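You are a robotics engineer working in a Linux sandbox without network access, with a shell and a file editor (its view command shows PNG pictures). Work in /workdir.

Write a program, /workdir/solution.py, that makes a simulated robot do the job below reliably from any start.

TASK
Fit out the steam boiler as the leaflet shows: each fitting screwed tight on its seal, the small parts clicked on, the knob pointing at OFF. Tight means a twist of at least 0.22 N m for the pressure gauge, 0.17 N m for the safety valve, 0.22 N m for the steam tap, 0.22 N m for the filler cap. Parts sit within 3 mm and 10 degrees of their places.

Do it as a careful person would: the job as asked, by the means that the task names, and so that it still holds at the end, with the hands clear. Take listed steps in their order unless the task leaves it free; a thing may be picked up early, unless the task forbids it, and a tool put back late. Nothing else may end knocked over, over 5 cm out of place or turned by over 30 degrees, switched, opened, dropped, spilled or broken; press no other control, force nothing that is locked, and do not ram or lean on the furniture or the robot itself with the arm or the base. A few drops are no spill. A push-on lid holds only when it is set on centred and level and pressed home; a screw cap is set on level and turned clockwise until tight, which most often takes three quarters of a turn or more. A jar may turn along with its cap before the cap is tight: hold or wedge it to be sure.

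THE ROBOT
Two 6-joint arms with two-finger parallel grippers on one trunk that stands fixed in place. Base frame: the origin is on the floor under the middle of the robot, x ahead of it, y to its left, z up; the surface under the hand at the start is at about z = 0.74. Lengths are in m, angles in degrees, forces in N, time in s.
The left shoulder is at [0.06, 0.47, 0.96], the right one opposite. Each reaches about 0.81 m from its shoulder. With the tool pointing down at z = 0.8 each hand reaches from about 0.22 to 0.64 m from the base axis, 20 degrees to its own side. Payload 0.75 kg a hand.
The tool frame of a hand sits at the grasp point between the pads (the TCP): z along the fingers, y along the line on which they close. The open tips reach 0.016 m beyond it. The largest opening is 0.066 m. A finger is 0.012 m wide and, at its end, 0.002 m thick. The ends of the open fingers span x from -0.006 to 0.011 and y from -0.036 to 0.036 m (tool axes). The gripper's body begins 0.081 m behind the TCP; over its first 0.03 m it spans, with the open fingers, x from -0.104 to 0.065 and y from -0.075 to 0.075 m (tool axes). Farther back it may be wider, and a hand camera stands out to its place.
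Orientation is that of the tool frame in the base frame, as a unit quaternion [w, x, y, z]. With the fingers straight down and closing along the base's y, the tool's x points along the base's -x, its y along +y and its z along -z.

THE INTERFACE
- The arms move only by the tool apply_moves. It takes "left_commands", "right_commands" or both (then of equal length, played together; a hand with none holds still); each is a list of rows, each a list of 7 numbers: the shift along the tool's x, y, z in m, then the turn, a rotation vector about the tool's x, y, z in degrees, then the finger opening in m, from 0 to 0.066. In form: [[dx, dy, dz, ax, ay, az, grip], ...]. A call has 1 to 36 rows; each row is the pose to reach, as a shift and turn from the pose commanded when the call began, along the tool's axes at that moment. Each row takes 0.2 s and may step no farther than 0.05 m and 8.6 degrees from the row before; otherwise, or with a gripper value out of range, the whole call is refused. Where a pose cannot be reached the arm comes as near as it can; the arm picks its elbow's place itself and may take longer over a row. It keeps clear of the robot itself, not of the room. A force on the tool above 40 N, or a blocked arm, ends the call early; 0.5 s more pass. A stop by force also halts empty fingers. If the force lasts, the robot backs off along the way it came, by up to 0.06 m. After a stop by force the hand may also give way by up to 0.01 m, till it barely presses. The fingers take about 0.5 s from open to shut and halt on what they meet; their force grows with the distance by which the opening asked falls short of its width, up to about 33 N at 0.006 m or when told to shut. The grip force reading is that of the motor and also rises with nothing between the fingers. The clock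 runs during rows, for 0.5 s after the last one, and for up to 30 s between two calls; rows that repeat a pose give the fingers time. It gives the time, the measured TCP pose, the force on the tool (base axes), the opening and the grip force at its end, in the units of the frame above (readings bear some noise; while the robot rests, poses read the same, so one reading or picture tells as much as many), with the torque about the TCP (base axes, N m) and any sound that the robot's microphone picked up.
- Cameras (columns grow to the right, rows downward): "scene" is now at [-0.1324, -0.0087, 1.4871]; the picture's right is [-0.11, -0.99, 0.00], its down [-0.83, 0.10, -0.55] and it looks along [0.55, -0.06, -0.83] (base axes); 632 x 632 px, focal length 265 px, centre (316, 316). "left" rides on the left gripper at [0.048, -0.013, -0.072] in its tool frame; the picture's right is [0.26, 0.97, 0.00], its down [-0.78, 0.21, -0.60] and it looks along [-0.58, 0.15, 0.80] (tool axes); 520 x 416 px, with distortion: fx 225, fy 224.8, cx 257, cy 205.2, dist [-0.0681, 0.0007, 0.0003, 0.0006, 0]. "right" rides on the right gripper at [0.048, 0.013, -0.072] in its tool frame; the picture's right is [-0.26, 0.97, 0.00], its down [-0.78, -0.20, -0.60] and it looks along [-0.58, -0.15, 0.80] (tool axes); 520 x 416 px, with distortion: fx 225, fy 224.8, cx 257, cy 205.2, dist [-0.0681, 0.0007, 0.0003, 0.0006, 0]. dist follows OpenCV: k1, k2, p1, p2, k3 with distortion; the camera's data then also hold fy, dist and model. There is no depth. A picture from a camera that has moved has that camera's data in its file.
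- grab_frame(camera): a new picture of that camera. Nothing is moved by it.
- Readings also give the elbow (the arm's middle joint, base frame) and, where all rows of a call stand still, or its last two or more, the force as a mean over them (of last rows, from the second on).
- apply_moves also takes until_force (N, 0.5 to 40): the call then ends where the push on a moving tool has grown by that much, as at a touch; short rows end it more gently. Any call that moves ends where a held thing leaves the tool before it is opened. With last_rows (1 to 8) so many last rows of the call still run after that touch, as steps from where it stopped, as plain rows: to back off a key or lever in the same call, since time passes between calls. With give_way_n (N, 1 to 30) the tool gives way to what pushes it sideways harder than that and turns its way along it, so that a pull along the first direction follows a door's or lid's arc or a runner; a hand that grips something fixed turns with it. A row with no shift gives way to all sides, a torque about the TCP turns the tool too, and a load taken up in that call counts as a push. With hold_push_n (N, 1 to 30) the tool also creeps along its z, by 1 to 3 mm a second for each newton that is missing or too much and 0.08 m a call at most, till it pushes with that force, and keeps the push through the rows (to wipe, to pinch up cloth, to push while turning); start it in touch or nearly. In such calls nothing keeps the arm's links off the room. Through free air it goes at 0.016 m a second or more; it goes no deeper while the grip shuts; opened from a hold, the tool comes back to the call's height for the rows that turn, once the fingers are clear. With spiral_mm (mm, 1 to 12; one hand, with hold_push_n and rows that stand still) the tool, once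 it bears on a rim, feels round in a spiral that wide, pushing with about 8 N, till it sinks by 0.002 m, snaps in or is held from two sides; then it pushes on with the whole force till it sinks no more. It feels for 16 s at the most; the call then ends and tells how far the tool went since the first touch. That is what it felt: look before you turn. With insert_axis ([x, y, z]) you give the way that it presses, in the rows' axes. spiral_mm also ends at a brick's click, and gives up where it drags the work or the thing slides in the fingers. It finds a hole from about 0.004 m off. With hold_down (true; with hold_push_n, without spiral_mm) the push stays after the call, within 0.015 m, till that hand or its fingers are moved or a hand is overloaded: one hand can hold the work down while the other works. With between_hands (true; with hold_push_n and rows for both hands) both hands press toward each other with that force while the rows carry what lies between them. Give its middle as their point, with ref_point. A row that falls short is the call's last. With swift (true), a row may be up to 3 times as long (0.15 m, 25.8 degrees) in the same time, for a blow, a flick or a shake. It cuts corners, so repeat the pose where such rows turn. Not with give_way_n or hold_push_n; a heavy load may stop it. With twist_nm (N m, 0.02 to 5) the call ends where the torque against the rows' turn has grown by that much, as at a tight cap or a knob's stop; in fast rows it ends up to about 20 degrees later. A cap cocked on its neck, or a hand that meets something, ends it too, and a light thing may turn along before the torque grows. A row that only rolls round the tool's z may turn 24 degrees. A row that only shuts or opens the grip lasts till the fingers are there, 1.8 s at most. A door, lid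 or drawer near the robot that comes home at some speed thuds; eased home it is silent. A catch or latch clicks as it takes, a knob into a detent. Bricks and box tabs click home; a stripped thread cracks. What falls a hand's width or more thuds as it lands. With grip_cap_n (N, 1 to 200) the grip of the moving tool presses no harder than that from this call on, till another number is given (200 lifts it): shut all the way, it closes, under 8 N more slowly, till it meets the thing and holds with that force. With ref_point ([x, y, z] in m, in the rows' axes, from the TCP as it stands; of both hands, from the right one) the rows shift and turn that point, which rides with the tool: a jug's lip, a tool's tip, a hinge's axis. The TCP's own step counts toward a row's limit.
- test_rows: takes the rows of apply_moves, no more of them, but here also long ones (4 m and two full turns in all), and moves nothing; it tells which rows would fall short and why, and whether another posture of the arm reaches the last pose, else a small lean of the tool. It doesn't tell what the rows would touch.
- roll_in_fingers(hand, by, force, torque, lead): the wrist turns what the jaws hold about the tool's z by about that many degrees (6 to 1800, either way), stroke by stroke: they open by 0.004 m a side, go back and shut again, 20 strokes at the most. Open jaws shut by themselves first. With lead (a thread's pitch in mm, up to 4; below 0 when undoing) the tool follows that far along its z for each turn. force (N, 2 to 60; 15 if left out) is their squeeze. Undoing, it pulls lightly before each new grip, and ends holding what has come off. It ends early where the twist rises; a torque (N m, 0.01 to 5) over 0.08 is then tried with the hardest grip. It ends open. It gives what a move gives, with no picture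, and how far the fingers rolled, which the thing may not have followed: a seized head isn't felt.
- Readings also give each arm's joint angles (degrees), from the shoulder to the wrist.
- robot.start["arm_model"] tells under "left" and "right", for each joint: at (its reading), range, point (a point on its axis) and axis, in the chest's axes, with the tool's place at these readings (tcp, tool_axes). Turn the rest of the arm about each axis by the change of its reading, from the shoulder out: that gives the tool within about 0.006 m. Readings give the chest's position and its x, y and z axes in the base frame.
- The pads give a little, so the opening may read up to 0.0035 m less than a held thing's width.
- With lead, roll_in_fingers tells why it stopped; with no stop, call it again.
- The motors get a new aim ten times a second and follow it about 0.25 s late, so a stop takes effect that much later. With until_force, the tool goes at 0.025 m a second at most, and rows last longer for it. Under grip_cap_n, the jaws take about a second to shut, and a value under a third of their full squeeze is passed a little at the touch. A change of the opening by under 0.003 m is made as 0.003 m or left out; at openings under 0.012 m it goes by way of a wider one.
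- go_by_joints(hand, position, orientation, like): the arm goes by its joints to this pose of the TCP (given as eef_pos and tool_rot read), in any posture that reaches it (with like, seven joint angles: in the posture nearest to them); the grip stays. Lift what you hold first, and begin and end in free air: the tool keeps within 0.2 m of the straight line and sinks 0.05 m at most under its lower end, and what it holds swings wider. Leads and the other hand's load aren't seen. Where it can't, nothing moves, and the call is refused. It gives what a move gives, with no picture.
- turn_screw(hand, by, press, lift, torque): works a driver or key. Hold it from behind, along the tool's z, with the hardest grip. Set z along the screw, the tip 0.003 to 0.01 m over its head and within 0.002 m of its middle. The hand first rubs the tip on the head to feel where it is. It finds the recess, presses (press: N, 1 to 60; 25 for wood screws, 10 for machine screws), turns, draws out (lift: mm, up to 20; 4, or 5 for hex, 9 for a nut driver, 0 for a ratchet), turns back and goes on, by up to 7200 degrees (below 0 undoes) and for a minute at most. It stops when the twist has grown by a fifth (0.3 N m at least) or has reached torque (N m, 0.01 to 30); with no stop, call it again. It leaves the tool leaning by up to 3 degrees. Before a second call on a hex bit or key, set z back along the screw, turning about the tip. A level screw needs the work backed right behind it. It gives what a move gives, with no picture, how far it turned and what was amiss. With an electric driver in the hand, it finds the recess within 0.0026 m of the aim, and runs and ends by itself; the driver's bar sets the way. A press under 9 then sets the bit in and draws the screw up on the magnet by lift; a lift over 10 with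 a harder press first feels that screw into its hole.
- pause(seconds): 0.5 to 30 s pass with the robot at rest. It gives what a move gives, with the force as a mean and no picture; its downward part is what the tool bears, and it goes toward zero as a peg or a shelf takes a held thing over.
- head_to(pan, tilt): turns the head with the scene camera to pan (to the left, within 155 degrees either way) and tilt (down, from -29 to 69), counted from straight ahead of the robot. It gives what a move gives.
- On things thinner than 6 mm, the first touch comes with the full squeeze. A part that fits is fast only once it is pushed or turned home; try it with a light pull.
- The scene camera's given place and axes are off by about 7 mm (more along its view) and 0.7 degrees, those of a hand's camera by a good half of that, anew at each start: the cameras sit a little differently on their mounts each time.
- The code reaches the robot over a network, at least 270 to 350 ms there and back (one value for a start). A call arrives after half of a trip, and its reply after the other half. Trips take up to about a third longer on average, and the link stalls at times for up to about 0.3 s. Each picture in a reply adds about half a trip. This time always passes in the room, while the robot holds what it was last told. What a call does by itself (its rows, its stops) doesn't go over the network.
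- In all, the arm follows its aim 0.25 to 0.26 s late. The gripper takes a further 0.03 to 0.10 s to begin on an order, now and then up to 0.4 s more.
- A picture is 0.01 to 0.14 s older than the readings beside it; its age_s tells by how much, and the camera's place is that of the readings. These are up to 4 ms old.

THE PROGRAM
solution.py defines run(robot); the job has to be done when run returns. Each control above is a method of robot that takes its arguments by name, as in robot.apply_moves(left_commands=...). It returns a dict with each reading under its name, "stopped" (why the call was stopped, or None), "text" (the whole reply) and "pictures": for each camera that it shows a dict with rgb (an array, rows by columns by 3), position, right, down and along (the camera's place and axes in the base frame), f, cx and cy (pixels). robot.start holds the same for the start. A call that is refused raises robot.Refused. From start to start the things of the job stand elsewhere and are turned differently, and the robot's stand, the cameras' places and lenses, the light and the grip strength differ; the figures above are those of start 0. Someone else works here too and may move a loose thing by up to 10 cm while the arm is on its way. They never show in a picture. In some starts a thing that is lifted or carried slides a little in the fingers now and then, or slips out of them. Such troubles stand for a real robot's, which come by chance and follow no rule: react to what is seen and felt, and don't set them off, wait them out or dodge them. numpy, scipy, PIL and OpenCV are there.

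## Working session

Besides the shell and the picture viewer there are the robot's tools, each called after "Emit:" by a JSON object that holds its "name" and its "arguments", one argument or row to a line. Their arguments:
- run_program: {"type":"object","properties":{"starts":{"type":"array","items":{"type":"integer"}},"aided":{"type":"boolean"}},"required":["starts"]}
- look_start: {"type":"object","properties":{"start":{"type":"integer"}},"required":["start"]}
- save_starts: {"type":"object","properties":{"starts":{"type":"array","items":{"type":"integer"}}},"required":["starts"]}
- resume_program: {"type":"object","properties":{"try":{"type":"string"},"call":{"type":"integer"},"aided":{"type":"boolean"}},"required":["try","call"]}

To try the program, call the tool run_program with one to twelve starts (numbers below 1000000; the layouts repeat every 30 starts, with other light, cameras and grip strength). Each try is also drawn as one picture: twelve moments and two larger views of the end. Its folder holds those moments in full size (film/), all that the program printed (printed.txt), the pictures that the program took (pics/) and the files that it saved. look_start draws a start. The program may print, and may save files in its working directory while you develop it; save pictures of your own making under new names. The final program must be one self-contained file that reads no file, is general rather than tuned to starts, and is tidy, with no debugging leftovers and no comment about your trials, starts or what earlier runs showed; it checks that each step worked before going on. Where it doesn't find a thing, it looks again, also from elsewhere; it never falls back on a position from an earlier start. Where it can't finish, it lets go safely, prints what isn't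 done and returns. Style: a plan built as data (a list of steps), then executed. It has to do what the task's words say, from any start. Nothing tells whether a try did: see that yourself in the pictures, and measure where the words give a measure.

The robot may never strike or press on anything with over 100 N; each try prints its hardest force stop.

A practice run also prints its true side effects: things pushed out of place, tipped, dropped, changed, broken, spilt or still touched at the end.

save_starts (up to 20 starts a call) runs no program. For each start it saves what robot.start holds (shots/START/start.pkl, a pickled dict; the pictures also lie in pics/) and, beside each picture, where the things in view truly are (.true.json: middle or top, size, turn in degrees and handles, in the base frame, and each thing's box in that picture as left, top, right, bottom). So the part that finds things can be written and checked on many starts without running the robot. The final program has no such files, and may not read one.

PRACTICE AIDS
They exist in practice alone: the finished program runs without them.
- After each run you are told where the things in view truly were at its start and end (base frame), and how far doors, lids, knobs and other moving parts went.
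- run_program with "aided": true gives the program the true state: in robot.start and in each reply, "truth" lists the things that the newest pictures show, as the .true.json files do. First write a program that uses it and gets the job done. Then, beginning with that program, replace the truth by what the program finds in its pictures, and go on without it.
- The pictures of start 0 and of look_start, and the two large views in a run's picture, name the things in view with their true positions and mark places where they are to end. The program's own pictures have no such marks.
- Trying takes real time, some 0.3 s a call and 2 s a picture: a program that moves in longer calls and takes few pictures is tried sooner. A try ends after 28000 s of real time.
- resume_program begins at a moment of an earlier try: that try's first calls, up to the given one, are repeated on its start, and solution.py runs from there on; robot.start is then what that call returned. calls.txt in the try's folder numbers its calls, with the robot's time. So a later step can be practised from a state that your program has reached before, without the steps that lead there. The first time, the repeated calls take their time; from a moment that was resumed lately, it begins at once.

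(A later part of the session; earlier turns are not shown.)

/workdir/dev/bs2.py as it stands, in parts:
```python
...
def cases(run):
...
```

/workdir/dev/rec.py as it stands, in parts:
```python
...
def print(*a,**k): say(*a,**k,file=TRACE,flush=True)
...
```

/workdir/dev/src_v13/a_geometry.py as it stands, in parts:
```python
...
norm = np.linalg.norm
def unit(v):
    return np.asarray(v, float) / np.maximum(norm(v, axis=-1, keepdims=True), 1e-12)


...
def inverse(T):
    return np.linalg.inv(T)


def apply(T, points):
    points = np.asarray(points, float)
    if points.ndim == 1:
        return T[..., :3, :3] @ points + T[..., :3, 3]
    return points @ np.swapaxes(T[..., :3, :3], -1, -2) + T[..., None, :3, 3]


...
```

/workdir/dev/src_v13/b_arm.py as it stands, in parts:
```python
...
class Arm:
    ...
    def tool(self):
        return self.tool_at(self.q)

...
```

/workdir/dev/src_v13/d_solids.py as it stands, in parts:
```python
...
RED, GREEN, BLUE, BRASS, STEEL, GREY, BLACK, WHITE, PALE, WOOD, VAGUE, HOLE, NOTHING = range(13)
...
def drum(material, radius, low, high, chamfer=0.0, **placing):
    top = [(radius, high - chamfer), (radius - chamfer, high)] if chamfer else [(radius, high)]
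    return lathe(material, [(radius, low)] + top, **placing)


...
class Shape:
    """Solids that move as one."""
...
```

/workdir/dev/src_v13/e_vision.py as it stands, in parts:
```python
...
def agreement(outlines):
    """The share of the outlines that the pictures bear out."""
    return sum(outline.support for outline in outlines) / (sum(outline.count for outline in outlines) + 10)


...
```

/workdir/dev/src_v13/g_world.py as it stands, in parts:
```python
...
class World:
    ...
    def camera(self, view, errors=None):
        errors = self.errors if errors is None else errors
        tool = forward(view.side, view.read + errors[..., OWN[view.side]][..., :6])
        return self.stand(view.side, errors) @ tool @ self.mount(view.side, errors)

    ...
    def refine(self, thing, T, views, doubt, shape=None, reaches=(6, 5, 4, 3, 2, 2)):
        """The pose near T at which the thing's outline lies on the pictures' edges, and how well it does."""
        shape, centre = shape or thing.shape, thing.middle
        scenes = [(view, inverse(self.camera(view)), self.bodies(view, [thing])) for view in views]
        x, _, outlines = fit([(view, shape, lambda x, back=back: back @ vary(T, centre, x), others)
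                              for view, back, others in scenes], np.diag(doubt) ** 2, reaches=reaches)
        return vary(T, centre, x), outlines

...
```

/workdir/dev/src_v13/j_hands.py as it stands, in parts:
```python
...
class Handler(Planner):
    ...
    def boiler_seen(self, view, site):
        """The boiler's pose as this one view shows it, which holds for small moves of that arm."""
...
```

View /tmp/m.png

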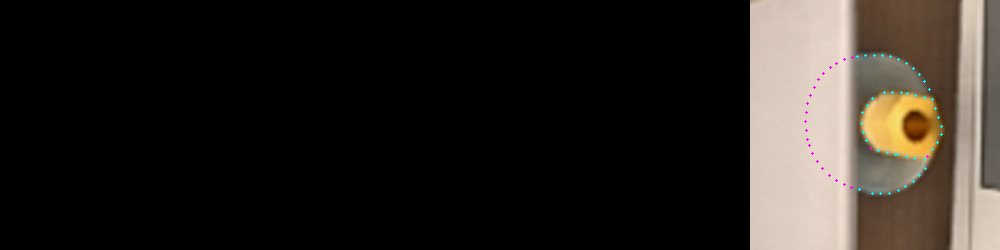

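```bash
cd /workdir/dev && cat > t1.py <<'E'
from bs2 import *
from multiprocessing import Pool
import collections
ALT={'green lens':[(r,h,c) for r in(10,9.8,9.6) for h,c in((17,.8),(16.3,.8),(17,1.5))],'red lens':[(r,h,c) for r in(8.5,8.3,8.1) for h,c in((17,.8),(16.3,.8),(17,1.5))],
 'filler cap':[(r,46,c) for r in(24.6,25) for c in(.8,1.5)],'pressure gauge':[(r,d,c) for r in(24.5,24.75,25) for d,c in((22.4,1.6),(22,2.2),(23,1.6))]}
def mk(n,p):
    if 'gauge' in n: return Shape(drum(BRASS,11.5,0,22,sides=6,phase=30),drum(BRASS,6.5,22,27.5),drum(VAGUE,p[0],27.5,45,p[2],sides=32),drum(PALE,p[1],45,45.05,sides=32))
    return Shape(drum({'g':GREEN,'r':RED,'f':BLACK}[n[0]],p[0],0,p[1],p[2],sides=32))
def one(run):
  out=[]
  for c in cases(run):
    W,v,arm,step,true=c
    if step.part in ALT:
        th=arm.held;T=arm.tool@arm.in_hand;cam=W.camera(v);B=W.boiler_seen(v,step.site);ray=unit(T[:3,3]-cam[:3,3])
        for p in ALT[step.part]:
            sh=mk(step.part,p);F,o=W.refine(th,T,[v],[.003]*3+[1,1,1,1],sh)
            e=(apply(inverse(B)@F,sh.centre)-true)*1e3
            if norm(e)<7: out.append((step.part,p,e@ray,norm(e[:2]),e[2],agreement(o)))
  return out
D=collections.defaultdict(list)
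for r in sum(Pool(2).map(one,sys.argv[1:]),[]): D[r[:2]].append(r[2:])
for k,v in D.items(): print(*k,len(v),'along %.1f lat %.1f z %.1f agree %.3f'%tuple(np.mean(v,0)),'sd %.1f'%np.std(v,0)[0])
E
python3 t1.py $(cd ../runs; ls -d 083_* 09[01]_*)
```

```text
filler cap (24.6, 46, 0.8) 20 along -1.3 lat 1.5 z 1.0 agree 0.412 sd 1.1
filler cap (24.6, 46, 1.5) 20 along -1.8 lat 1.5 z 1.5 agree 0.413 sd 1.1
filler cap (25, 46, 0.8) 20 along -0.1 lat 1.2 z 0.0 agree 0.414 sd 1.1
filler cap (25, 46, 1.5) 20 along -0.6 lat 1.2 z 0.5 agree 0.417 sd 1.2
pressure gauge (24.5, 22.4, 1.6) 22 along 0.5 lat 1.3 z -0.6 agree 0.459 sd 1.3
pressure gauge (24.5, 22, 2.2) 22 along -0.0 lat 1.3 z -0.0 agree 0.463 sd 1.4
pressure gauge (24.5, 23, 1.6) 22 along 1.1 lat 1.4 z -1.1 agree 0.432 sd 1.6
pressure gauge (24.75, 22.4, 1.6) 22 along 1.0 lat 1.3 z -0.9 agree 0.470 sd 1.3
pressure gauge (24.75, 22, 2.2) 22 along 0.5 lat 1.3 z -0.4 agree 0.462 sd 1.4
pressure gauge (24.75, 23, 1.6) 22 along 1.7 lat 1.5 z -1.6 agree 0.442 sd 1.5
pressure gauge (25, 22.4, 1.6) 22 along 1.6 lat 1.5 z -1.3 agree 0.465 sd 1.3
pressure gauge (25, 22, 2.2) 22 along 1.2 lat 1.5 z -0.9 agree 0.445 sd 1.5
pressure gauge (25, 23, 1.6) 22 along 2.1 lat 1.6 z -1.8 agree 0.457 sd 1.5
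green lens (10, 17, 0.8) 21 along 1.8 lat 1.3 z -1.4 agree 0.515 sd 1.5
green lens (10, 16.3, 0.8) 21 along 1.1 lat 0.9 z -0.8 agree 0.515 sd 1.3
green lens (10, 17, 1.5) 21 along 0.8 lat 0.9 z -0.5 agree 0.517 sd 1.4
green lens (9.8, 17, 0.8) 21 along 0.7 lat 0.9 z -0.5 agree 0.509 sd 1.6
green lens (9.8, 16.3, 0.8) 21 along -0.1 lat 0.6 z 0.1 agree 0.514 sd 1.5
green lens (9.8, 17, 1.5) 21 along -0.3 lat 0.6 z 0.4 agree 0.514 sd 1.5
green lens (9.6, 17, 0.8) 21 along -0.4 lat 0.8 z 0.4 agree 0.496 sd 1.9
green lens (9.6, 16.3, 0.8) 21 along -1.1 lat 0.9 z 0.9 agree 0.501 sd 1.7
green lens (9.6, 17, 1.5) 21 along -1.3 lat 0.8 z 1.2 agree 0.501 sd 1.8
red lens (8.5, 17, 0.8) 21 along 2.4 lat 1.7 z -1.8 agree 0.497 sd 0.8
red lens (8.5, 16.3, 0.8) 21 along 1.3 lat 1.0 z -1.0 agree 0.492 sd 0.7
red lens (8.5, 17, 1.5) 21 along 1.1 lat 1.1 z -0.7 agree 0.492 sd 0.7
red lens (8.3, 17, 0.8) 21 along 1.2 lat 1.0 z -0.8 agree 0.479 sd 0.9
red lens (8.3, 16.3, 0.8) 21 along 0.0 lat 0.6 z 0.0 agree 0.490 sd 0.8
red lens (8.3, 17, 1.5) 21 along -0.2 lat 0.6 z 0.3 agree 0.489 sd 0.8
red lens (8.1, 17, 0.8) 21 along 0.2 lat 0.7 z -0.1 agree 0.464 sd 1.0
red lens (8.1, 16.3, 0.8) 21 along -1.1 lat 1.0 z 0.9 agree 0.477 sd 0.9
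red lens (8.1, 17, 1.5) 21 along -1.2 lat 0.9 z 1.1 agree 0.478 sd 1.0
```

```bash
cd /workdir && wc -l src/*.py && cat src/f_things.py src/g_world.py
```

```text
   114 src/a_geometry.py
   337 src/b_arm.py
   132 src/c_space.py
   137 src/d_solids.py
   218 src/e_vision.py
   208 src/f_things.py
   406 src/g_world.py
   110 src/h_moves.py
   213 src/i_grasps.py
   330 src/j_hands.py
   288 src/k_mates.py
    25 src/l_plan.py
    21 src/m_run.py
  2539 total


# ---------------------------------------------------------------------------- the things of the job
# Sizes are in mm. A part's frame lies at its lower end, z along its axis; the boiler's on its top face.

BOILER_HEIGHT = 0.100
BOILER_TINT = 1.1  # red over blue
STUDS = {'GAUGE': (100, 13.6, 4.8, 2.2), 'SAFETY': (0, 15.15, 6.45, 3.75), 'STEAM': (-100, 16.85, 8.2, 5.4)}
SITES = {'WATER': (-36, 100), 'OUTLET': (-36, -105), 'red post': (-10, 30), 'green post': (-56, 30),
         'knob pin': (-39, -35), **{name: (56, stud[0]) for name, stud in STUDS.items()}}


def boiler_marks():
    solids = []
    for y, hexagon, radius, bore in STUDS.values():
        solids += [drum(BRASS, hexagon, 0, 4.6, at=(56, y), sides=6), drum(BRASS, radius, 4.6, 22.8, 0.65, at=(56, y)),
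                   drum(HOLE, bore, 22.8, 22.85, at=(56, y), sides=14)]
    for site, colour, disc, radius in (('red post', RED, 11.9, 4.7), ('green post', GREEN, 13.4, 6.3)):
        solids += [drum(colour, disc, 0, 0.3, at=SITES[site]), drum(WHITE, radius, 0.3, 8.6, 0.65, at=SITES[site])]
    water, outlet = {'at': SITES['WATER'], 'sides': 32}, {'at': SITES['OUTLET']}
    return solids + [drum(BRASS, 25.9, 0, 4.6, **water), drum(BRASS, 19.25, 4.6, 30.8, 0.65, **water),
                     drum(BLACK, 14.15, 30.8, 30.85, **water), drum(STEEL, 2.85, 0, 11.8, 0.65, at=SITES['knob pin']),
                     drum(STEEL, 10.9, 0, 20, **outlet), drum(HOLE, 5.05, 20, 20.05, **outlet)]


BOILER_BOX = loft(GREY, ((-88, 98), (-145.6, 145.6), -86), ((-88, 98), (-145.6, 145.6), -3.4),
                  ((-84.6, 94.6), (-142.2, 142.2), 0))
BOILER_CASE = Shape(BOILER_BOX)
BOILER_MARKS = Shape(*boiler_marks())
BOILER = Shape(BOILER_BOX, *BOILER_MARKS.solids)
BOILER_FOOT = Shape(block(BLACK, (-91, 101), (-149, 149), (-100, -74)), block(GREY, (-7, 17), (-172, 172), (-100, -94)))
BOILER_BULKS = [slab((-88, 98), (-146, 146), (-100, 0)), slab((-91, 101), (-149, 149), (-100, -74)),
                slab((-7, 17), (-172, 172), (-100, -93)),
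                post(26, 0, 4.6, SITES['WATER']), post(19.3, 0, 31, SITES['WATER']), post(11, 0, 20, SITES['OUTLET']),
                post(4.7, 0, 8.6, SITES['red post']), post(6.3, 0, 8.6, SITES['green post']),
                post(2.9, 0, 12, SITES['knob pin'])]
for y_, hexagon_, radius_, _ in STUDS.values():
    BOILER_BULKS += [post(hexagon_, 0, 4.6, (56, y_)), post(radius_, 0, 23, (56, y_))]

LEAFLET = Shape(block(WHITE, (0, 3), (-210, 210), (0, 306)).moved(rot('y', 30)))
LEAFLET_FOOT = Shape(block(GREY, (4, 193), (-210, 210), (0, 3)))
LEAFLET_BULK = slab((-4, 40), (-220, 220), (0, 315)).moved(rot('y', 30))
TABLE_TOP = slab((-212, 400), (-650, 650), (-200, 100))
OFF_TABLE = Shape(block(GREY, (-3000, -212), (-3000, 3000), (-110, -100)),
                  *(block(GREY, (-212, 3000), (650 * s, 3000 * s), (-110, -100)) for s in (1, -1)))
ROOM_BULKS = [slab((-300, 190), (-900, 900), (700, 850))] + [post(100, 740, 1020, (60, y)) for y in (-470, 470)]

FINGER = [Shape(loft(BLACK, ((-26.4, 23.35), (7.13 * s, 32.9 * s), -55), ((-0.65, 9.17), (0, 1.93 * s), 16)))
          for s in (1, -1)]
KNUCKLE = [Shape(drum(BLACK, 13, 7.5 * s, 31 * s, sides=16, frame=shift(0.0166, 0, -0.0511) @ rot('x', -90)),
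                 block(BLACK, (-25, 28), (7.5 * s, 32 * s), (-85, -55))) for s in (1, -1)]


AZIMUTHS = np.arange(0, 360, 15)
LEANS = np.arange(-142.5, 143, 7.5)
HALF_TIP = 4.9


class Hold:
    """A way to put the fingertips on a thing: how low on its axis they come (how high, from its lower end), how
    wide it is between them, how far past the axis they reach, by how much their line may be off the thing's y,
    and how far beside the axis they meet. With no depth, their lowest corners stand on the thing. A loose hold
    shuts only to that width. One that is rolled onto a ring's faces sets it down on its far edge, to fall flat."""

    def __init__(self, low, width, depth=5.5, skew=90, aside=0, roll=0, leans=(0, 135), loose=False, high=99):
        self.width, self.loose, self.aside, self.roll = width * MM, loose, aside, roll
        sine, cosine = np.sin(np.radians(LEANS)), np.cos(np.radians(LEANS))
        dip = depth * np.abs(cosine) + HALF_TIP * np.abs(sine) * (depth > 0)
        self.points = TIP + np.c_[HALF_TIP * np.sign(LEANS) * (depth == 0), 0 * sine, 0 * sine - depth] * MM
        heights = np.where(np.abs(LEANS) > 90, np.minimum(low + dip, high - dip), low + dip)
        self.tools = shift(z=heights[:, None] * MM) @ rot('z', AZIMUTHS) @ shift(y=aside * MM) \
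            @ (rot('x', -roll) @ rot('y', 180 - LEANS) @ shift(*-self.points.T))[:, None]
        self.fits = (np.abs(LEANS) == np.clip(np.abs(LEANS), *leans))[:, None] & (np.abs(wrap(AZIMUTHS, 180)) <= skew)
        self.any_spin, self.widest = skew == 90, 0.015 if roll else 2 * (abs(aside) - 1.5) * MM if aside else WIDE
        edge = shift(y=-aside * MM)
        drop = edge @ rot('x', roll / 2) @ inverse(edge) if roll else shift(z=max(0, 1 - low) * MM)
        self.drops = rot('z', AZIMUTHS) @ drop @ rot('z', -AZIMUTHS)

    def opening(self, play):
        return min(self.widest, self.width + 2 * play)


class Thing:
    """Something on the table: how it looks, the room it takes, and how a hand may take it."""

    def __init__(self, name, colour, solids, bulks, tilts=(0,), period=0, holds=(), squeeze=30, spanner=None):
        self.name, self.colour, self.shape, self.bulks, self.holds = name, colour, Shape(*solids), bulks, holds
        self.tilts = tilts            # of its axis, in the poses in which it can rest; the usual one first
        self.habit = 0.1              # how much better a fit has to be to make an unusual tilt believed
        self.period = period          # its look repeats after this turn about its axis; 0 if it is round
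        self.squeeze = squeeze        # N, with which it is carried
        self.spanner = spanner        # the hold with which it is pulled tight, if its first one would slip
        self.whole = self.shape       # what it looks like with all that it carries at the start
        self.middle = self.patch(colour)
        self.clues = {colour: None}   # colours that give it away, each with the part to look for if not the whole
        if colour == PALE:            # a dial may face away, and then its foot shows
            self.clues[BRASS] = Shape(*(solid for solid in solids if solid.material != PALE))
        self.radius, _, self.height = self.shape.corners.max(0)
        self.is_ring = name in PEG_SEATS
        self.haunts, self.expected = [], []  # the poses in which it is looked for first: on its site, and where it was
        self.T, self.fitted, self.jammed, self.clicked = None, False, False, False
        self.misses, self.turned = 0, 0
        self.trying, self.failed = [], []  # the grasp in use, and those with which something went wrong
        if not self.is_ring:
            for hold in holds:
                gaps = clearance(shift(z=2) @ hold.tools, hand_balls(hold.opening(0.002)),
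                                 [bulk.moved(shift(z=2)) for bulk in bulks])
                hold.fits &= gaps.reshape(hold.fits.shape) > 0

    def patch(self, colour):
        """The point on its axis round which it has this colour."""
        return UP * self.shape.skin[0][self.shape.skin[2] == colour, 2].mean()

    @property
    def centre(self):
        return apply(self.T, self.middle)

    def resting(self, tilt, x, y, floor):
        """Its pose when it rests at that tilt with its middle over x, y."""
        T = max(rot('y', tilt) @ rot('z', np.arange(0, 360, 30)) @ pose(-self.middle), key=self.lowest)
        return shift(x, y, floor - self.lowest(T)) @ T

    def surface(self, T):
        """Points on its outside at pose T, as balls of no size."""
        points = np.vstack([bulk.moved(T).surface() for bulk in self.bulks])
        return np.c_[points, np.zeros(len(points))]

    def lowest(self, T):
        return apply(T, self.shape.corners)[:, 2].min()


def seal(name, colour, inner, outer):
    """A small ring is cradled between the fingertips, a large one taken by its wall; one that leans, by its faces."""
    if inner < 8:
        holds = [Hold(low, 2 * outer - 2.1, depth, leans=(0, 55), loose=True) for low, depth in ((-4, 6), (0.2, 3))]
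    else:
        holds = [Hold(1.4, 6.5, 3, aside=s * (outer - 3.5), leans=(0, 55)) for s in (1, -1)]
    holds += [Hold(0.5, 5, 1.5, aside=s * (outer - 3), roll=s * 72, leans=(0, 0)) for s in (1, -1)]
    return Thing(name, colour, washer(colour, inner, outer, 4), [post(outer, 0, 4)], holds=holds, squeeze=20)


def lens(name, colour, radius):
    return Thing(name, colour, [drum(colour, radius, 0, 17, 0.8)], [post(radius, 0, 17)], (0, 90, 180),
                 holds=[Hold(6, 2 * radius, high=15)])


SEAL_PEGS = {'black seal': ((-35, -35), 18.2), 'green seal': ((35, -35), 7.7), 'blue seal': ((35, 40), 4.0),
             'red seal': ((-35, 40), 5.7)}
PEG_SEAT = 0.022
PEG_SEATS = {name: shift(x * MM, y * MM, PEG_SEAT) for name, ((x, y), _) in SEAL_PEGS.items()}
FITTING_PEGS = [((40, 38), 18), ((-39, 39), 7.5), ((-39, -45), 4.5), ((40, -45), 6)]
RAKES = ('safety valve', 'steam tap')  # their last hold is the one for raking
SPOUT = shift(z=0.03) @ rot('y', 90)


def laden(board, rings):
    return Shape(*board.shape.solids, *(solid.moved(PEG_SEATS[ring.name]) for ring in rings for solid in ring.shape.solids))


def make_things():
    """Everything that lies about, in the order in which it is best looked for."""
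    board = block(WOOD, (-80, 80), (-80, 80), (0, 10))
    pegs = [solid for at, radius in SEAL_PEGS.values()
            for solid in (drum(WOOD, radius + 3.7, 10, 22, at=at), drum(WOOD, radius, 22, 27.6, at=at))]
    lobes = [drum(RED, 6.4, 0, 16, at=rot('z', a)[:2, 0] * 13.6, sides=14) for a in range(0, 360, 60)]
    things = [
        Thing('seal board', WOOD, [board] + pegs, [slab((-80, 80), (-80, 80), (0, 10))]
              + [bulk for at, radius in SEAL_PEGS.values()
                 for bulk in (post(radius + 3.7, 10, 22, at), post(radius, 22, 27.6, at))], period=360),
        Thing('fitting board', WOOD, [board] + [drum(VAGUE, radius, 10, 20, at=at) for at, radius in FITTING_PEGS],
              [slab((-80, 80), (-80, 80), (0, 10))] + [post(radius, 10, 20, at) for at, radius in FITTING_PEGS],
              period=360),
        Thing('stopper stand', WOOD, [drum(WOOD, 22, 0, 20), drum(HOLE, 5, 20, 20.05)], [post(22, 0, 20)]),
        seal('black seal', BLACK, 19.8, 25.8), seal('green seal', GREEN, 9.05, 15.05),
        seal('red seal', RED, 7.25, 13.35), seal('blue seal', BLUE, 5.55, 11.75),
        Thing('filler cap', BLACK, [drum(BLACK, 24.6, 0, 46, 0.8, sides=32)], [post(25, 0, 46)], (0, 90, 180),
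              holds=[Hold(30, 49.6, 7, high=34)]),
        Thing('pressure gauge', PALE,
              [drum(BRASS, 11.5, 0, 22, sides=6, phase=30), drum(BRASS, 6.5, 22, 27.5),
               drum(VAGUE, 24.75, 27.5, 45, 1.6, sides=32), drum(PALE, 22.4, 45, 45.05, sides=32)],
              [post(11.5, 0, 27.5), post(24.8, 27.5, 45)], (0, 63, 90, 180), 60, [Hold(31, 49.5, high=43)]),
        Thing('strainer', STEEL,
              [drum(VAGUE, 12.5, 0, 22), drum(STEEL, 18, 22, 24, sides=32), block(VAGUE, (-7, 7), (-2.5, 2.5), (24, 38))],
              [post(12.5, 0, 22), post(18, 22, 24), slab((-7, 7), (-2.5, 2.5), (24, 38))], (0, 80), 180,
              [Hold(27.5, 5, 4.5, 0), Hold(6, 25, leans=(80, 135))]),
        Thing('red handwheel', RED, [drum(RED, 20, 0, 16, sides=6)] + lobes, [post(19, 0, 16)], (0, 90, 180), 60,
              [Hold(4, 38, high=14)]),
        Thing('safety valve', BRASS,
              [drum(BRASS, 13, 0, 18, sides=6, phase=30), drum(BRASS, 10.45, 18, 30.1),
               lathe(BRASS, [(12.5, 30.1), (12.5, 53.8), (6.3, 57)]), drum(RED, 3, 57, 62, sides=14),
               drum(RED, 6.55, 62, 66), drum(HOLE, 6.8, -0.05, 0)],
              [post(12.7, 0, 54), post(6.6, 54, 66)], (89, 0), 60,
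              [Hold(40, 25), Hold(31, 25), Hold(1, 27, leans=(135, 150), high=11)], spanner=Hold(5, 27)),
        Thing('steam tap', BRASS,
              [drum(BRASS, 14.75, 0, 18, sides=6, phase=30), drum(BRASS, 12.15, 18, 45.9, 0.65),
               drum(STEEL, 2.8, 45.9, 57.5, 0.7, sides=14), drum(HOLE, 8.4, -0.05, 0),
               lathe(BRASS, [(5.1, 10), (5.2, 20), (4, 25.8)], sides=14, frame=SPOUT)],
              [post(14.5, 0, 18), post(12.2, 18, 46), post(3, 46, 58), post(5.5, 0, 26).moved(SPOUT)], (95, 0), 360,
              [Hold(37.5, 24.3), Hold(1, 30, leans=(135, 150), high=11)], spanner=Hold(5, 30.5, skew=15)),
        Thing('heat knob', BLACK,
              [drum(BLACK, 16.4, 0, 20, 0.9), block(WHITE, (0.8, 15.1), (-2.15, 2.15), (20, 20.1))],
              [post(16.4, 0, 20)], (0, 90, 180), 360, [Hold(7, 32.8, high=17)]),
        Thing('blue stopper', BLUE, [lathe(STEEL, [(3.2, 0), (4.2, 1), (4.2, 16.2)]), drum(BLUE, 10, 16.2, 36, 0.7)],
              [post(4.2, 0, 16), post(10, 16, 36)], (91, 180), holds=[Hold(23, 20, high=33)]),
        lens('green lens', GREEN, 10), lens('red lens', RED, 8.5)]
    things = {thing.name: thing for thing in things}
    things['seal board'].whole = laden(things['seal board'], [things[name] for name in PEG_SEATS])
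    return things


# ---------------------------------------------------------------------------- what is known of the scene

# The unknowns of the calibration, with their usual sizes: for each arm its joint offsets, its camera's
# mount and its footing; then the height and tilt of the robot's stand, and the boiler's shift and turn.
ARM_DOUBT = [1.0, 0.6, 0.6, 3.0, 2.0, 3.5] + [3.5 * MM] * 3 + [0.35] * 3 + [1.5 * MM] * 3 + [0.15] * 2
DOUBT = np.diag(ARM_DOUBT * 2 + [2 * MM, 0.3, 0.3, 0.012, 0.012, 1.2]) ** 2
OWN = {'left': slice(0, 17), 'right': slice(17, 34)}
CELL = 0.004
FAINT, LIKELY, SURE = 0.26, 0.38, 0.72
GRID = np.stack(np.meshgrid(np.arange(0.235, 0.83, CELL), np.arange(-0.66, 0.66, CELL), indexing='ij'), -1)


def from_above(side, point, tilt=0.0, azimuth=0.0, roll=0.0):
    """A tool pose pointing down at a point, leaning outward from the shoulder or by an azimuth from that."""
    outward = heading(np.asarray(point) - SHOULDER[side])
    return shift(*np.moveaxis(point, -1, 0)) @ rot('z', outward + azimuth) @ rot('y', 180 - tilt) @ rot('z', roll)


def on_peg(thing, T, tilt=25):
    return thing.is_ring and tilt_of(T) < tilt and abs(T[2, 3] - TABLE - PEG_SEAT - MM) < 0.006


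def leaning(ring):
    """The pose, from its seat, of a ring that leans on its peg with the far edge on the board."""
    return shift(0, -0.008, 0) @ rot('x', np.degrees(np.arcsin(min(0.0127 / ring.radius, 0.92))))
< truncated lines 251-380 >
...0.08)]
        self.leaflet = place(max(fits, key=lambda found: agreement(found[2]))[0])

    # What stands where

    def placed(self, without=()):
        held = [arm.held for arm in self.arms.values()]
        return [thing for thing in self.things.values()
                if thing.T is not None and thing not in without and thing not in held]

    def bulks(self, without=()):
        bulks = ROOM_BULKS + [LEAFLET_BULK.moved(self.leaflet)] + [bulk.moved(self.boiler) for bulk in BOILER_BULKS]
        return bulks + [bulk.moved(thing.T) for thing in self.placed(without) for bulk in thing.bulks]

    def hand_bodies(self, view, without=()):
        back = inverse(self.arms[view.side].mount)
        load = [] if view.held is None or view.held in without else [(view.held.shape, back @ view.in_hand)]
        return [(shape, back @ shift(y=s * view.width / 2)) for pair in (FINGER, KNUCKLE)
                for shape, s in zip(pair, (1, -1))] + load

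    def bodies(self, view, without=()):
        """All known bodies in the frame of a view's camera."""
        back = inverse(self.camera(view))
        standing = [(shape, self.boiler) for shape in (BOILER, BOILER_FOOT, OFF_TABLE)]
        standing += [(shape, self.leaflet) for shape in (LEAFLET, LEAFLET_FOOT)]
        standing += [(thing.shape, thing.T) for thing in self.placed(without)]
        return self.hand_bodies(view, without) + [(shape, back @ T) for shape, T in standing]

    def floor(self, xy):
        """The height of what a thing would rest on at these places."""
        supports = [bulk.moved(self.boiler) for bulk in BOILER_BULKS]
        supports += [bulk.moved(thing.T) for thing in self.placed() if thing.colour == WOOD for bulk in thing.bulks]
        height = np.full(xy.shape[:-1], TABLE)
        for bulk in supports:
            inside = bulk.distance(np.concatenate([xy, np.full(height.shape + (1,), bulk.T[2, 3])], -1)) < 0
            height = np.maximum(height, inside * (bulk.T[2, 3] + bulk.half[2]))
        return height

    # Looking

    def look(self, arm):
        view = View(self.robot.grab_frame(camera=arm.side)['pictures'][arm.side], self.tints[arm.side])
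        view.side, view.read, view.width = arm.side, arm.read, arm.width
        view.held, view.in_hand, view.window = arm.held, arm.in_hand, None
        self.last_views[arm.side] = view
        return view

    def sharpness(self, view, camera, points, distance):
        """From 0 to 1, how well a view from that pose would show each point, past the open or loaded fingers."""
        view = self.first_views[view.side] if view.held is None else view
        if view.window is None:
            clear = np.isinf(Backdrop(view, self.hand_bodies(view)).distance)
            view.window = cv2.erode(clear.astype(np.uint8), np.ones((7, 7) if view.held is None else (3, 3))) > 0
        local = apply(inverse(camera), points)
        pixels, far = view.project(local), norm(local, axis=1)
        shows = view.contains(pixels, 20) & (local[:, 2] > 0.6 * far) & view.window[view.cells(pixels, 4)]
        rays = unit(points - camera[:3, 3])
        for solid, T in ((BOILER_BOX, self.boiler), (LEAFLET.solids[0], self.leaflet)):
            shows &= solid.hit(apply(inverse(T), camera[:3, 3]), rays @ T[:3, :3]) > far
        return shows * np.minimum(1, (distance / far) ** 2) * ramp(-rays[:, 2], 0.2, 0.65)

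    def coverage(self, views, points, distance):
        return sum(self.sharpness(view, self.camera(view), points, distance) for view in views)

    def balls(self, arm):
        balls = hand_balls(max(arm.grip, arm.width))
        return balls if arm.held is None else np.vstack([balls, arm.held.surface(arm.in_hand) + [0, 0, 0, 0.002]])

    def vantage(self, arm, points, worth, distance, bulks, unlike=()):
        """How much of what is worth seeing a hand's camera can show, and from which joint angles;
        postures like those of the given views count less."""
        count, uniform = 2000, self.rng.uniform
        back = uniform(0.7, 1.25, count) * distance - 0.075
        tools = from_above(arm.side, points[self.rng.choice(len(points), count, p=worth / worth.sum())],
                           uniform(0, 55, count), uniform(-130, 130, count), uniform(-180, 180, count)) \
            @ shift(uniform(-0.05, 0.4, count) * back - 0.01, 0, -back)
        q = arm.joints_for(tools)
        usable = np.flatnonzero((slack(q) > 2) & (q[:, 2] > 48) & (tools[:, 1, 3] * SIGN[arm.side] > -0.15))[:250]
        if len(usable):
            usable = usable[clearance(tools[usable], self.balls(arm), bulks) > 0.022][:110]
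        like = (self.first_views if arm.held is None else self.last_views)[arm.side]
        gains = np.array([worth @ self.sharpness(like, tools[i] @ arm.mount, points, distance) for i in usable])
        gains /= 1 + np.abs(q[usable] - arm.q).max(1) / 700
        for view in unlike:
            gains *= ramp(norm((q[usable] - view.read) * [2, 1.5, 1.5, 1, 1, 0.7], axis=1), 10, 130)
        return (gains.max(), q[usable[gains.argmax()]]) if len(gains) else (0.0, None)

    # Finding things

    def refine(self, thing, T, views, doubt, shape=None, reaches=(6, 5, 4, 3, 2, 2)):
        """The pose near T at which the thing's outline lies on the pictures' edges, and how well it does."""
        shape, centre = shape or thing.shape, thing.middle
        scenes = [(view, inverse(self.camera(view)), self.bodies(view, [thing])) for view in views]
        x, _, outlines = fit([(view, shape, lambda x, back=back: back @ vary(T, centre, x), others)
                              for view, back, others in scenes], np.diag(doubt) ** 2, reaches=reaches)
        return vary(T, centre, x), outlines

    def best_spin(self, thing, T, views, shape):
        """T turned about its axis to where a spout, a mark or a corner shows."""
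        spins = T @ rot('z', np.arange(0, thing.period or 1, 90 if thing.colour == WOOD else 15))
        lowest = np.array([thing.lowest(spin) for spin in spins])
        spins = spins[lowest > lowest.max() - 0.003]
        scenes = [(view, inverse(self.camera(view)), self.bodies(view, [thing])) for view in views]
        return T if len(spins) == 1 else max(spins, key=lambda spin: sum(
            Outline(view, shape, back @ spin, others, 3).support for view, back, others in scenes))

    def floors(self, xy, radius):
        """The heights of the ground at a place and all round it."""
        return self.floor(xy + radius * np.vstack([(0, 0), rot('z', AZIMUTHS)[:, :2, 0]]))

    def peg_seats(self, thing):
        board = self.things['seal board']
        return [board.T @ PEG_SEATS[thing.name]] if thing.is_ring and board.T is not None else []

    def uneven(self, thing, T):
        """Whether there is a step in the ground that the thing may lie across, or a wall that a ring may lean on."""
        centre = apply(T, thing.shape.centre)
        floors = self.floors(centre[:2], thing.shape.radius)
        steps = (floors > floors.min() + 3 * MM) & (thing.is_ring | (floors < centre[2] + 2 * MM))
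        return thing.colour != WOOD and not on_peg(thing, T, 8) and steps.any()

    def rest_doubt(self, thing, T, spread, swing):
        """How far a resting thing may be from T, in the order of vary(); on level ground its tilt is known."""
        uneven, lying = self.uneven(thing, T), abs(T[2, 2]) < 0.8
        tipping = 8 if thing.is_ring and (uneven or tilt_of(T) > 8) else 4 if uneven else 2 if lying else 0.3
        return np.array([spread, spread, (4 if uneven else 2) * MM, tipping, tipping, swing if lying else 0.1, 10])

    def grounded(self, thing, T, rest):
        """T on the peg that it is close to, at the height of a resting pose if the ground is even, or else over it."""
        if on_peg(thing, T, 8):
            return next((seat for seat in self.peg_seats(thing) if norm(gap(seat, T)[:3]) < 0.01), T)
        if self.uneven(thing, T):
            foot = min(apply(T, thing.shape.corners), key=lambda corner: corner[2])
            return above(T, max(0, self.floors(foot[:2], 0.006).min() - foot[2]))
        return above(T, apply(rest, thing.middle)[2] - apply(T, thing.middle)[2])

    def sightings(self, thing, colour, height, backdrops):
        """The places where most views show a patch of one of the thing's colours, that high over the ground."""
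        points = np.dstack([GRID, self.floor(GRID) + height])
        seen = weight = 0
        for backdrop in backdrops:
            local = apply(inverse(self.camera(backdrop.view)), points)
            shows, likeness = backdrop.evidence(local, colour)
            shows = (shows == 1) / (norm(local, axis=-1) ** 2 + 0.05) * 0.1
            seen, weight = seen + shows * likeness, weight + shows
        size = 0.4 * thing.shape.radius / CELL
        near, wide = (cv2.GaussianBlur(seen / (weight + 0.15), (0, 0), size * k) for k in (1, 2.5))
        response = near - 0.7 * wide
        peaks = (response == cv2.dilate(response, np.ones((2 * int(2 * size) + 3,) * 2))) & (response > 0.06)
        return GRID[peaks][np.argsort(-response[peaks])[:4]]

    def try_at(self, thing, T, backdrops, pivot=None, part=None):
        """The merit of the best pose for the thing resting about as at T, turned anyhow round a pivot, and that pose."""
        shape, tilt = thing.whole, tilt_of(T)
        probes = apply(T, shape.centre) + 0.6 * shape.radius * np.vstack([np.eye(3), -np.eye(3)[:2]])
        shown = [self.coverage([backdrop.view], probes, 0.1).mean() for backdrop in backdrops]
        backdrops = [backdrops[i] for i in np.argsort(shown)[::-1][:3] if shown[i] > 0.15 * max(shown)]
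        if not backdrops:
            return 0.0, None
        views, lying = [backdrop.view for backdrop in backdrops], 20 < tilt < 160
        pivot = thing.middle if pivot is None else pivot
        backs = [inverse(self.camera(view)) for view in views]

        def overlap(poses):
            return np.mean([backdrop.overlap(part or shape, back @ poses) for backdrop, back in zip(backdrops, backs)], 0)

        yaws, spins = range(0, 360 if lying else 1, 20), range(0, thing.period or 1, 90 if lying else 15)
        seeds = np.array([(0, 0, 0, 0, 0, yaw, spin) for yaw in yaws for spin in spins], float)
        doubt = self.rest_doubt(thing, T, 0.002 + 0.12 * shape.radius, 12)
        x, score = search(lambda x: overlap(vary(T, pivot, x)), np.diag(doubt) ** 2, seeds)
        best = (0.0, None)
        for flip in (0, 180)[:1 + lying]:
            if score > 0.1 and best[0] < SURE:
                found, _ = self.refine(thing, vary(T, pivot, x + flip * np.eye(7)[5]), views, doubt, shape, (6, 4))
                found = self.best_spin(thing, found, views, shape)
                found, outlines = self.refine(thing, found, views, doubt, shape, (4, 3, 2))
                merit = agreement(outlines) + 0.3 * overlap(found[None])[0] - thing.habit * (abs(tilt - thing.tilts[0]) > 20)
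                best = max(best, (merit, self.grounded(thing, found, T)), key=lambda claim: claim[0])
        return best

    def leads(self, thing, backdrops):
        """Yields the poses round which a thing is to be sought, likely ones first, with the rest of what try_at takes."""
        pegs = self.peg_seats(thing)
        for T in pegs + thing.haunts + thing.expected + [above(T, 3 * MM) @ rot('y', 21) for T in pegs]:
            yield T, thing.middle
        for T in pegs:
            yield T @ leaning(thing), inverse(leaning(thing))[:3, 3]
        for tilt, (colour, part) in product(thing.tilts, thing.clues.items()):
            patch = thing.patch(colour)
            *beside, height = apply(thing.resting(tilt, 0, 0, 0), patch)
            places = self.sightings(thing, colour, height, backdrops)
            for xy in places:
                yield thing.resting(tilt, *xy - beside, self.floor(xy)), patch, part
            for xy, lean in product(places, (28, 55, 85) * thing.is_ring):
                for floor in np.unique(self.floors(xy, thing.radius))[:2]:
                    yield thing.resting(lean, *xy, floor), patch

    def claim(self, thing, backdrops):
        """The merit of the thing's likeliest pose in these views, and that pose."""
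        best = (0.0, None)
        for T, *how in self.leads(thing, backdrops):
            best = max(best, self.try_at(thing, T, backdrops, *how), key=lambda found: found[0])
            if best[0] >= SURE:
                break
        return best

    def identify(self, views):
        """Places the things that are not yet placed: the wooden ones in turn, then whichever shows best."""
        missing = [thing for thing in self.things.values() if thing.T is None]
        for group in [[t] for t in missing if t.colour == WOOD] + [[t for t in missing if t.colour != WOOD]]:
            claims = {}
            while group:
                if len(claims) < len(group):
                    backdrops = [Backdrop(view, self.bodies(view)) for view in views]
                    claims.update({thing: self.claim(thing, backdrops) for thing in group if thing not in claims})
                winner = max(group, key=lambda thing: claims[thing][0])
                if claims[winner][0] < LIKELY:
                    break
                winner.T = claims.pop(winner)[1]
                group.remove(winner)
                claims = {thing: (merit, T) for thing, (merit, T) in claims.items() if T is None or norm(
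                    apply(T, thing.middle) - winner.centre) > 0.7 * (thing.shape.radius + winner.shape.radius)}

    def follow_board(self, views):
        """Follows the seal board, which shifts at a touch, and the rings that still sit on its pegs."""
        board, riders = self.things['seal board'], [thing for thing in self.placed() if on_peg(thing, thing.T, 8)]
        if board.T is None or self.coverage(views, board.centre[None], 0.2)[0] < 0.5:
            return
        riders = [ring for ring in riders if norm(gap(ring.T, self.peg_seats(ring)[0])[:3]) < 0.015]
        for ring in riders:
            ring.T = None
        board.whole = laden(board, riders)
        merit, T = self.try_at(board, board.T, [Backdrop(view, self.bodies(view, [board])) for view in views])
        if merit > LIKELY and abs(gap(T, board.T)[5]) < 40:
            board.T = T
        for ring in riders:
            ring.T = self.peg_seats(ring)[0]

    def review(self, views):
        """Places anew whatever these views show not to be where it was, and what is missing."""
        self.follow_board(views)
        gone = {}
        for thing in self.placed():
            if not thing.fitted and self.coverage(views, thing.centre[None], 0.2)[0] > 0.9:
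                backdrops = [Backdrop(view, self.bodies(view, [thing])) for view in views]
                if self.try_at(thing, thing.T, backdrops)[0] < LIKELY:
                    gone[thing], thing.T = thing.T, None
        self.identify(views)
        for thing, T in gone.items():
            thing.T = T if thing.T is None else thing.T
```

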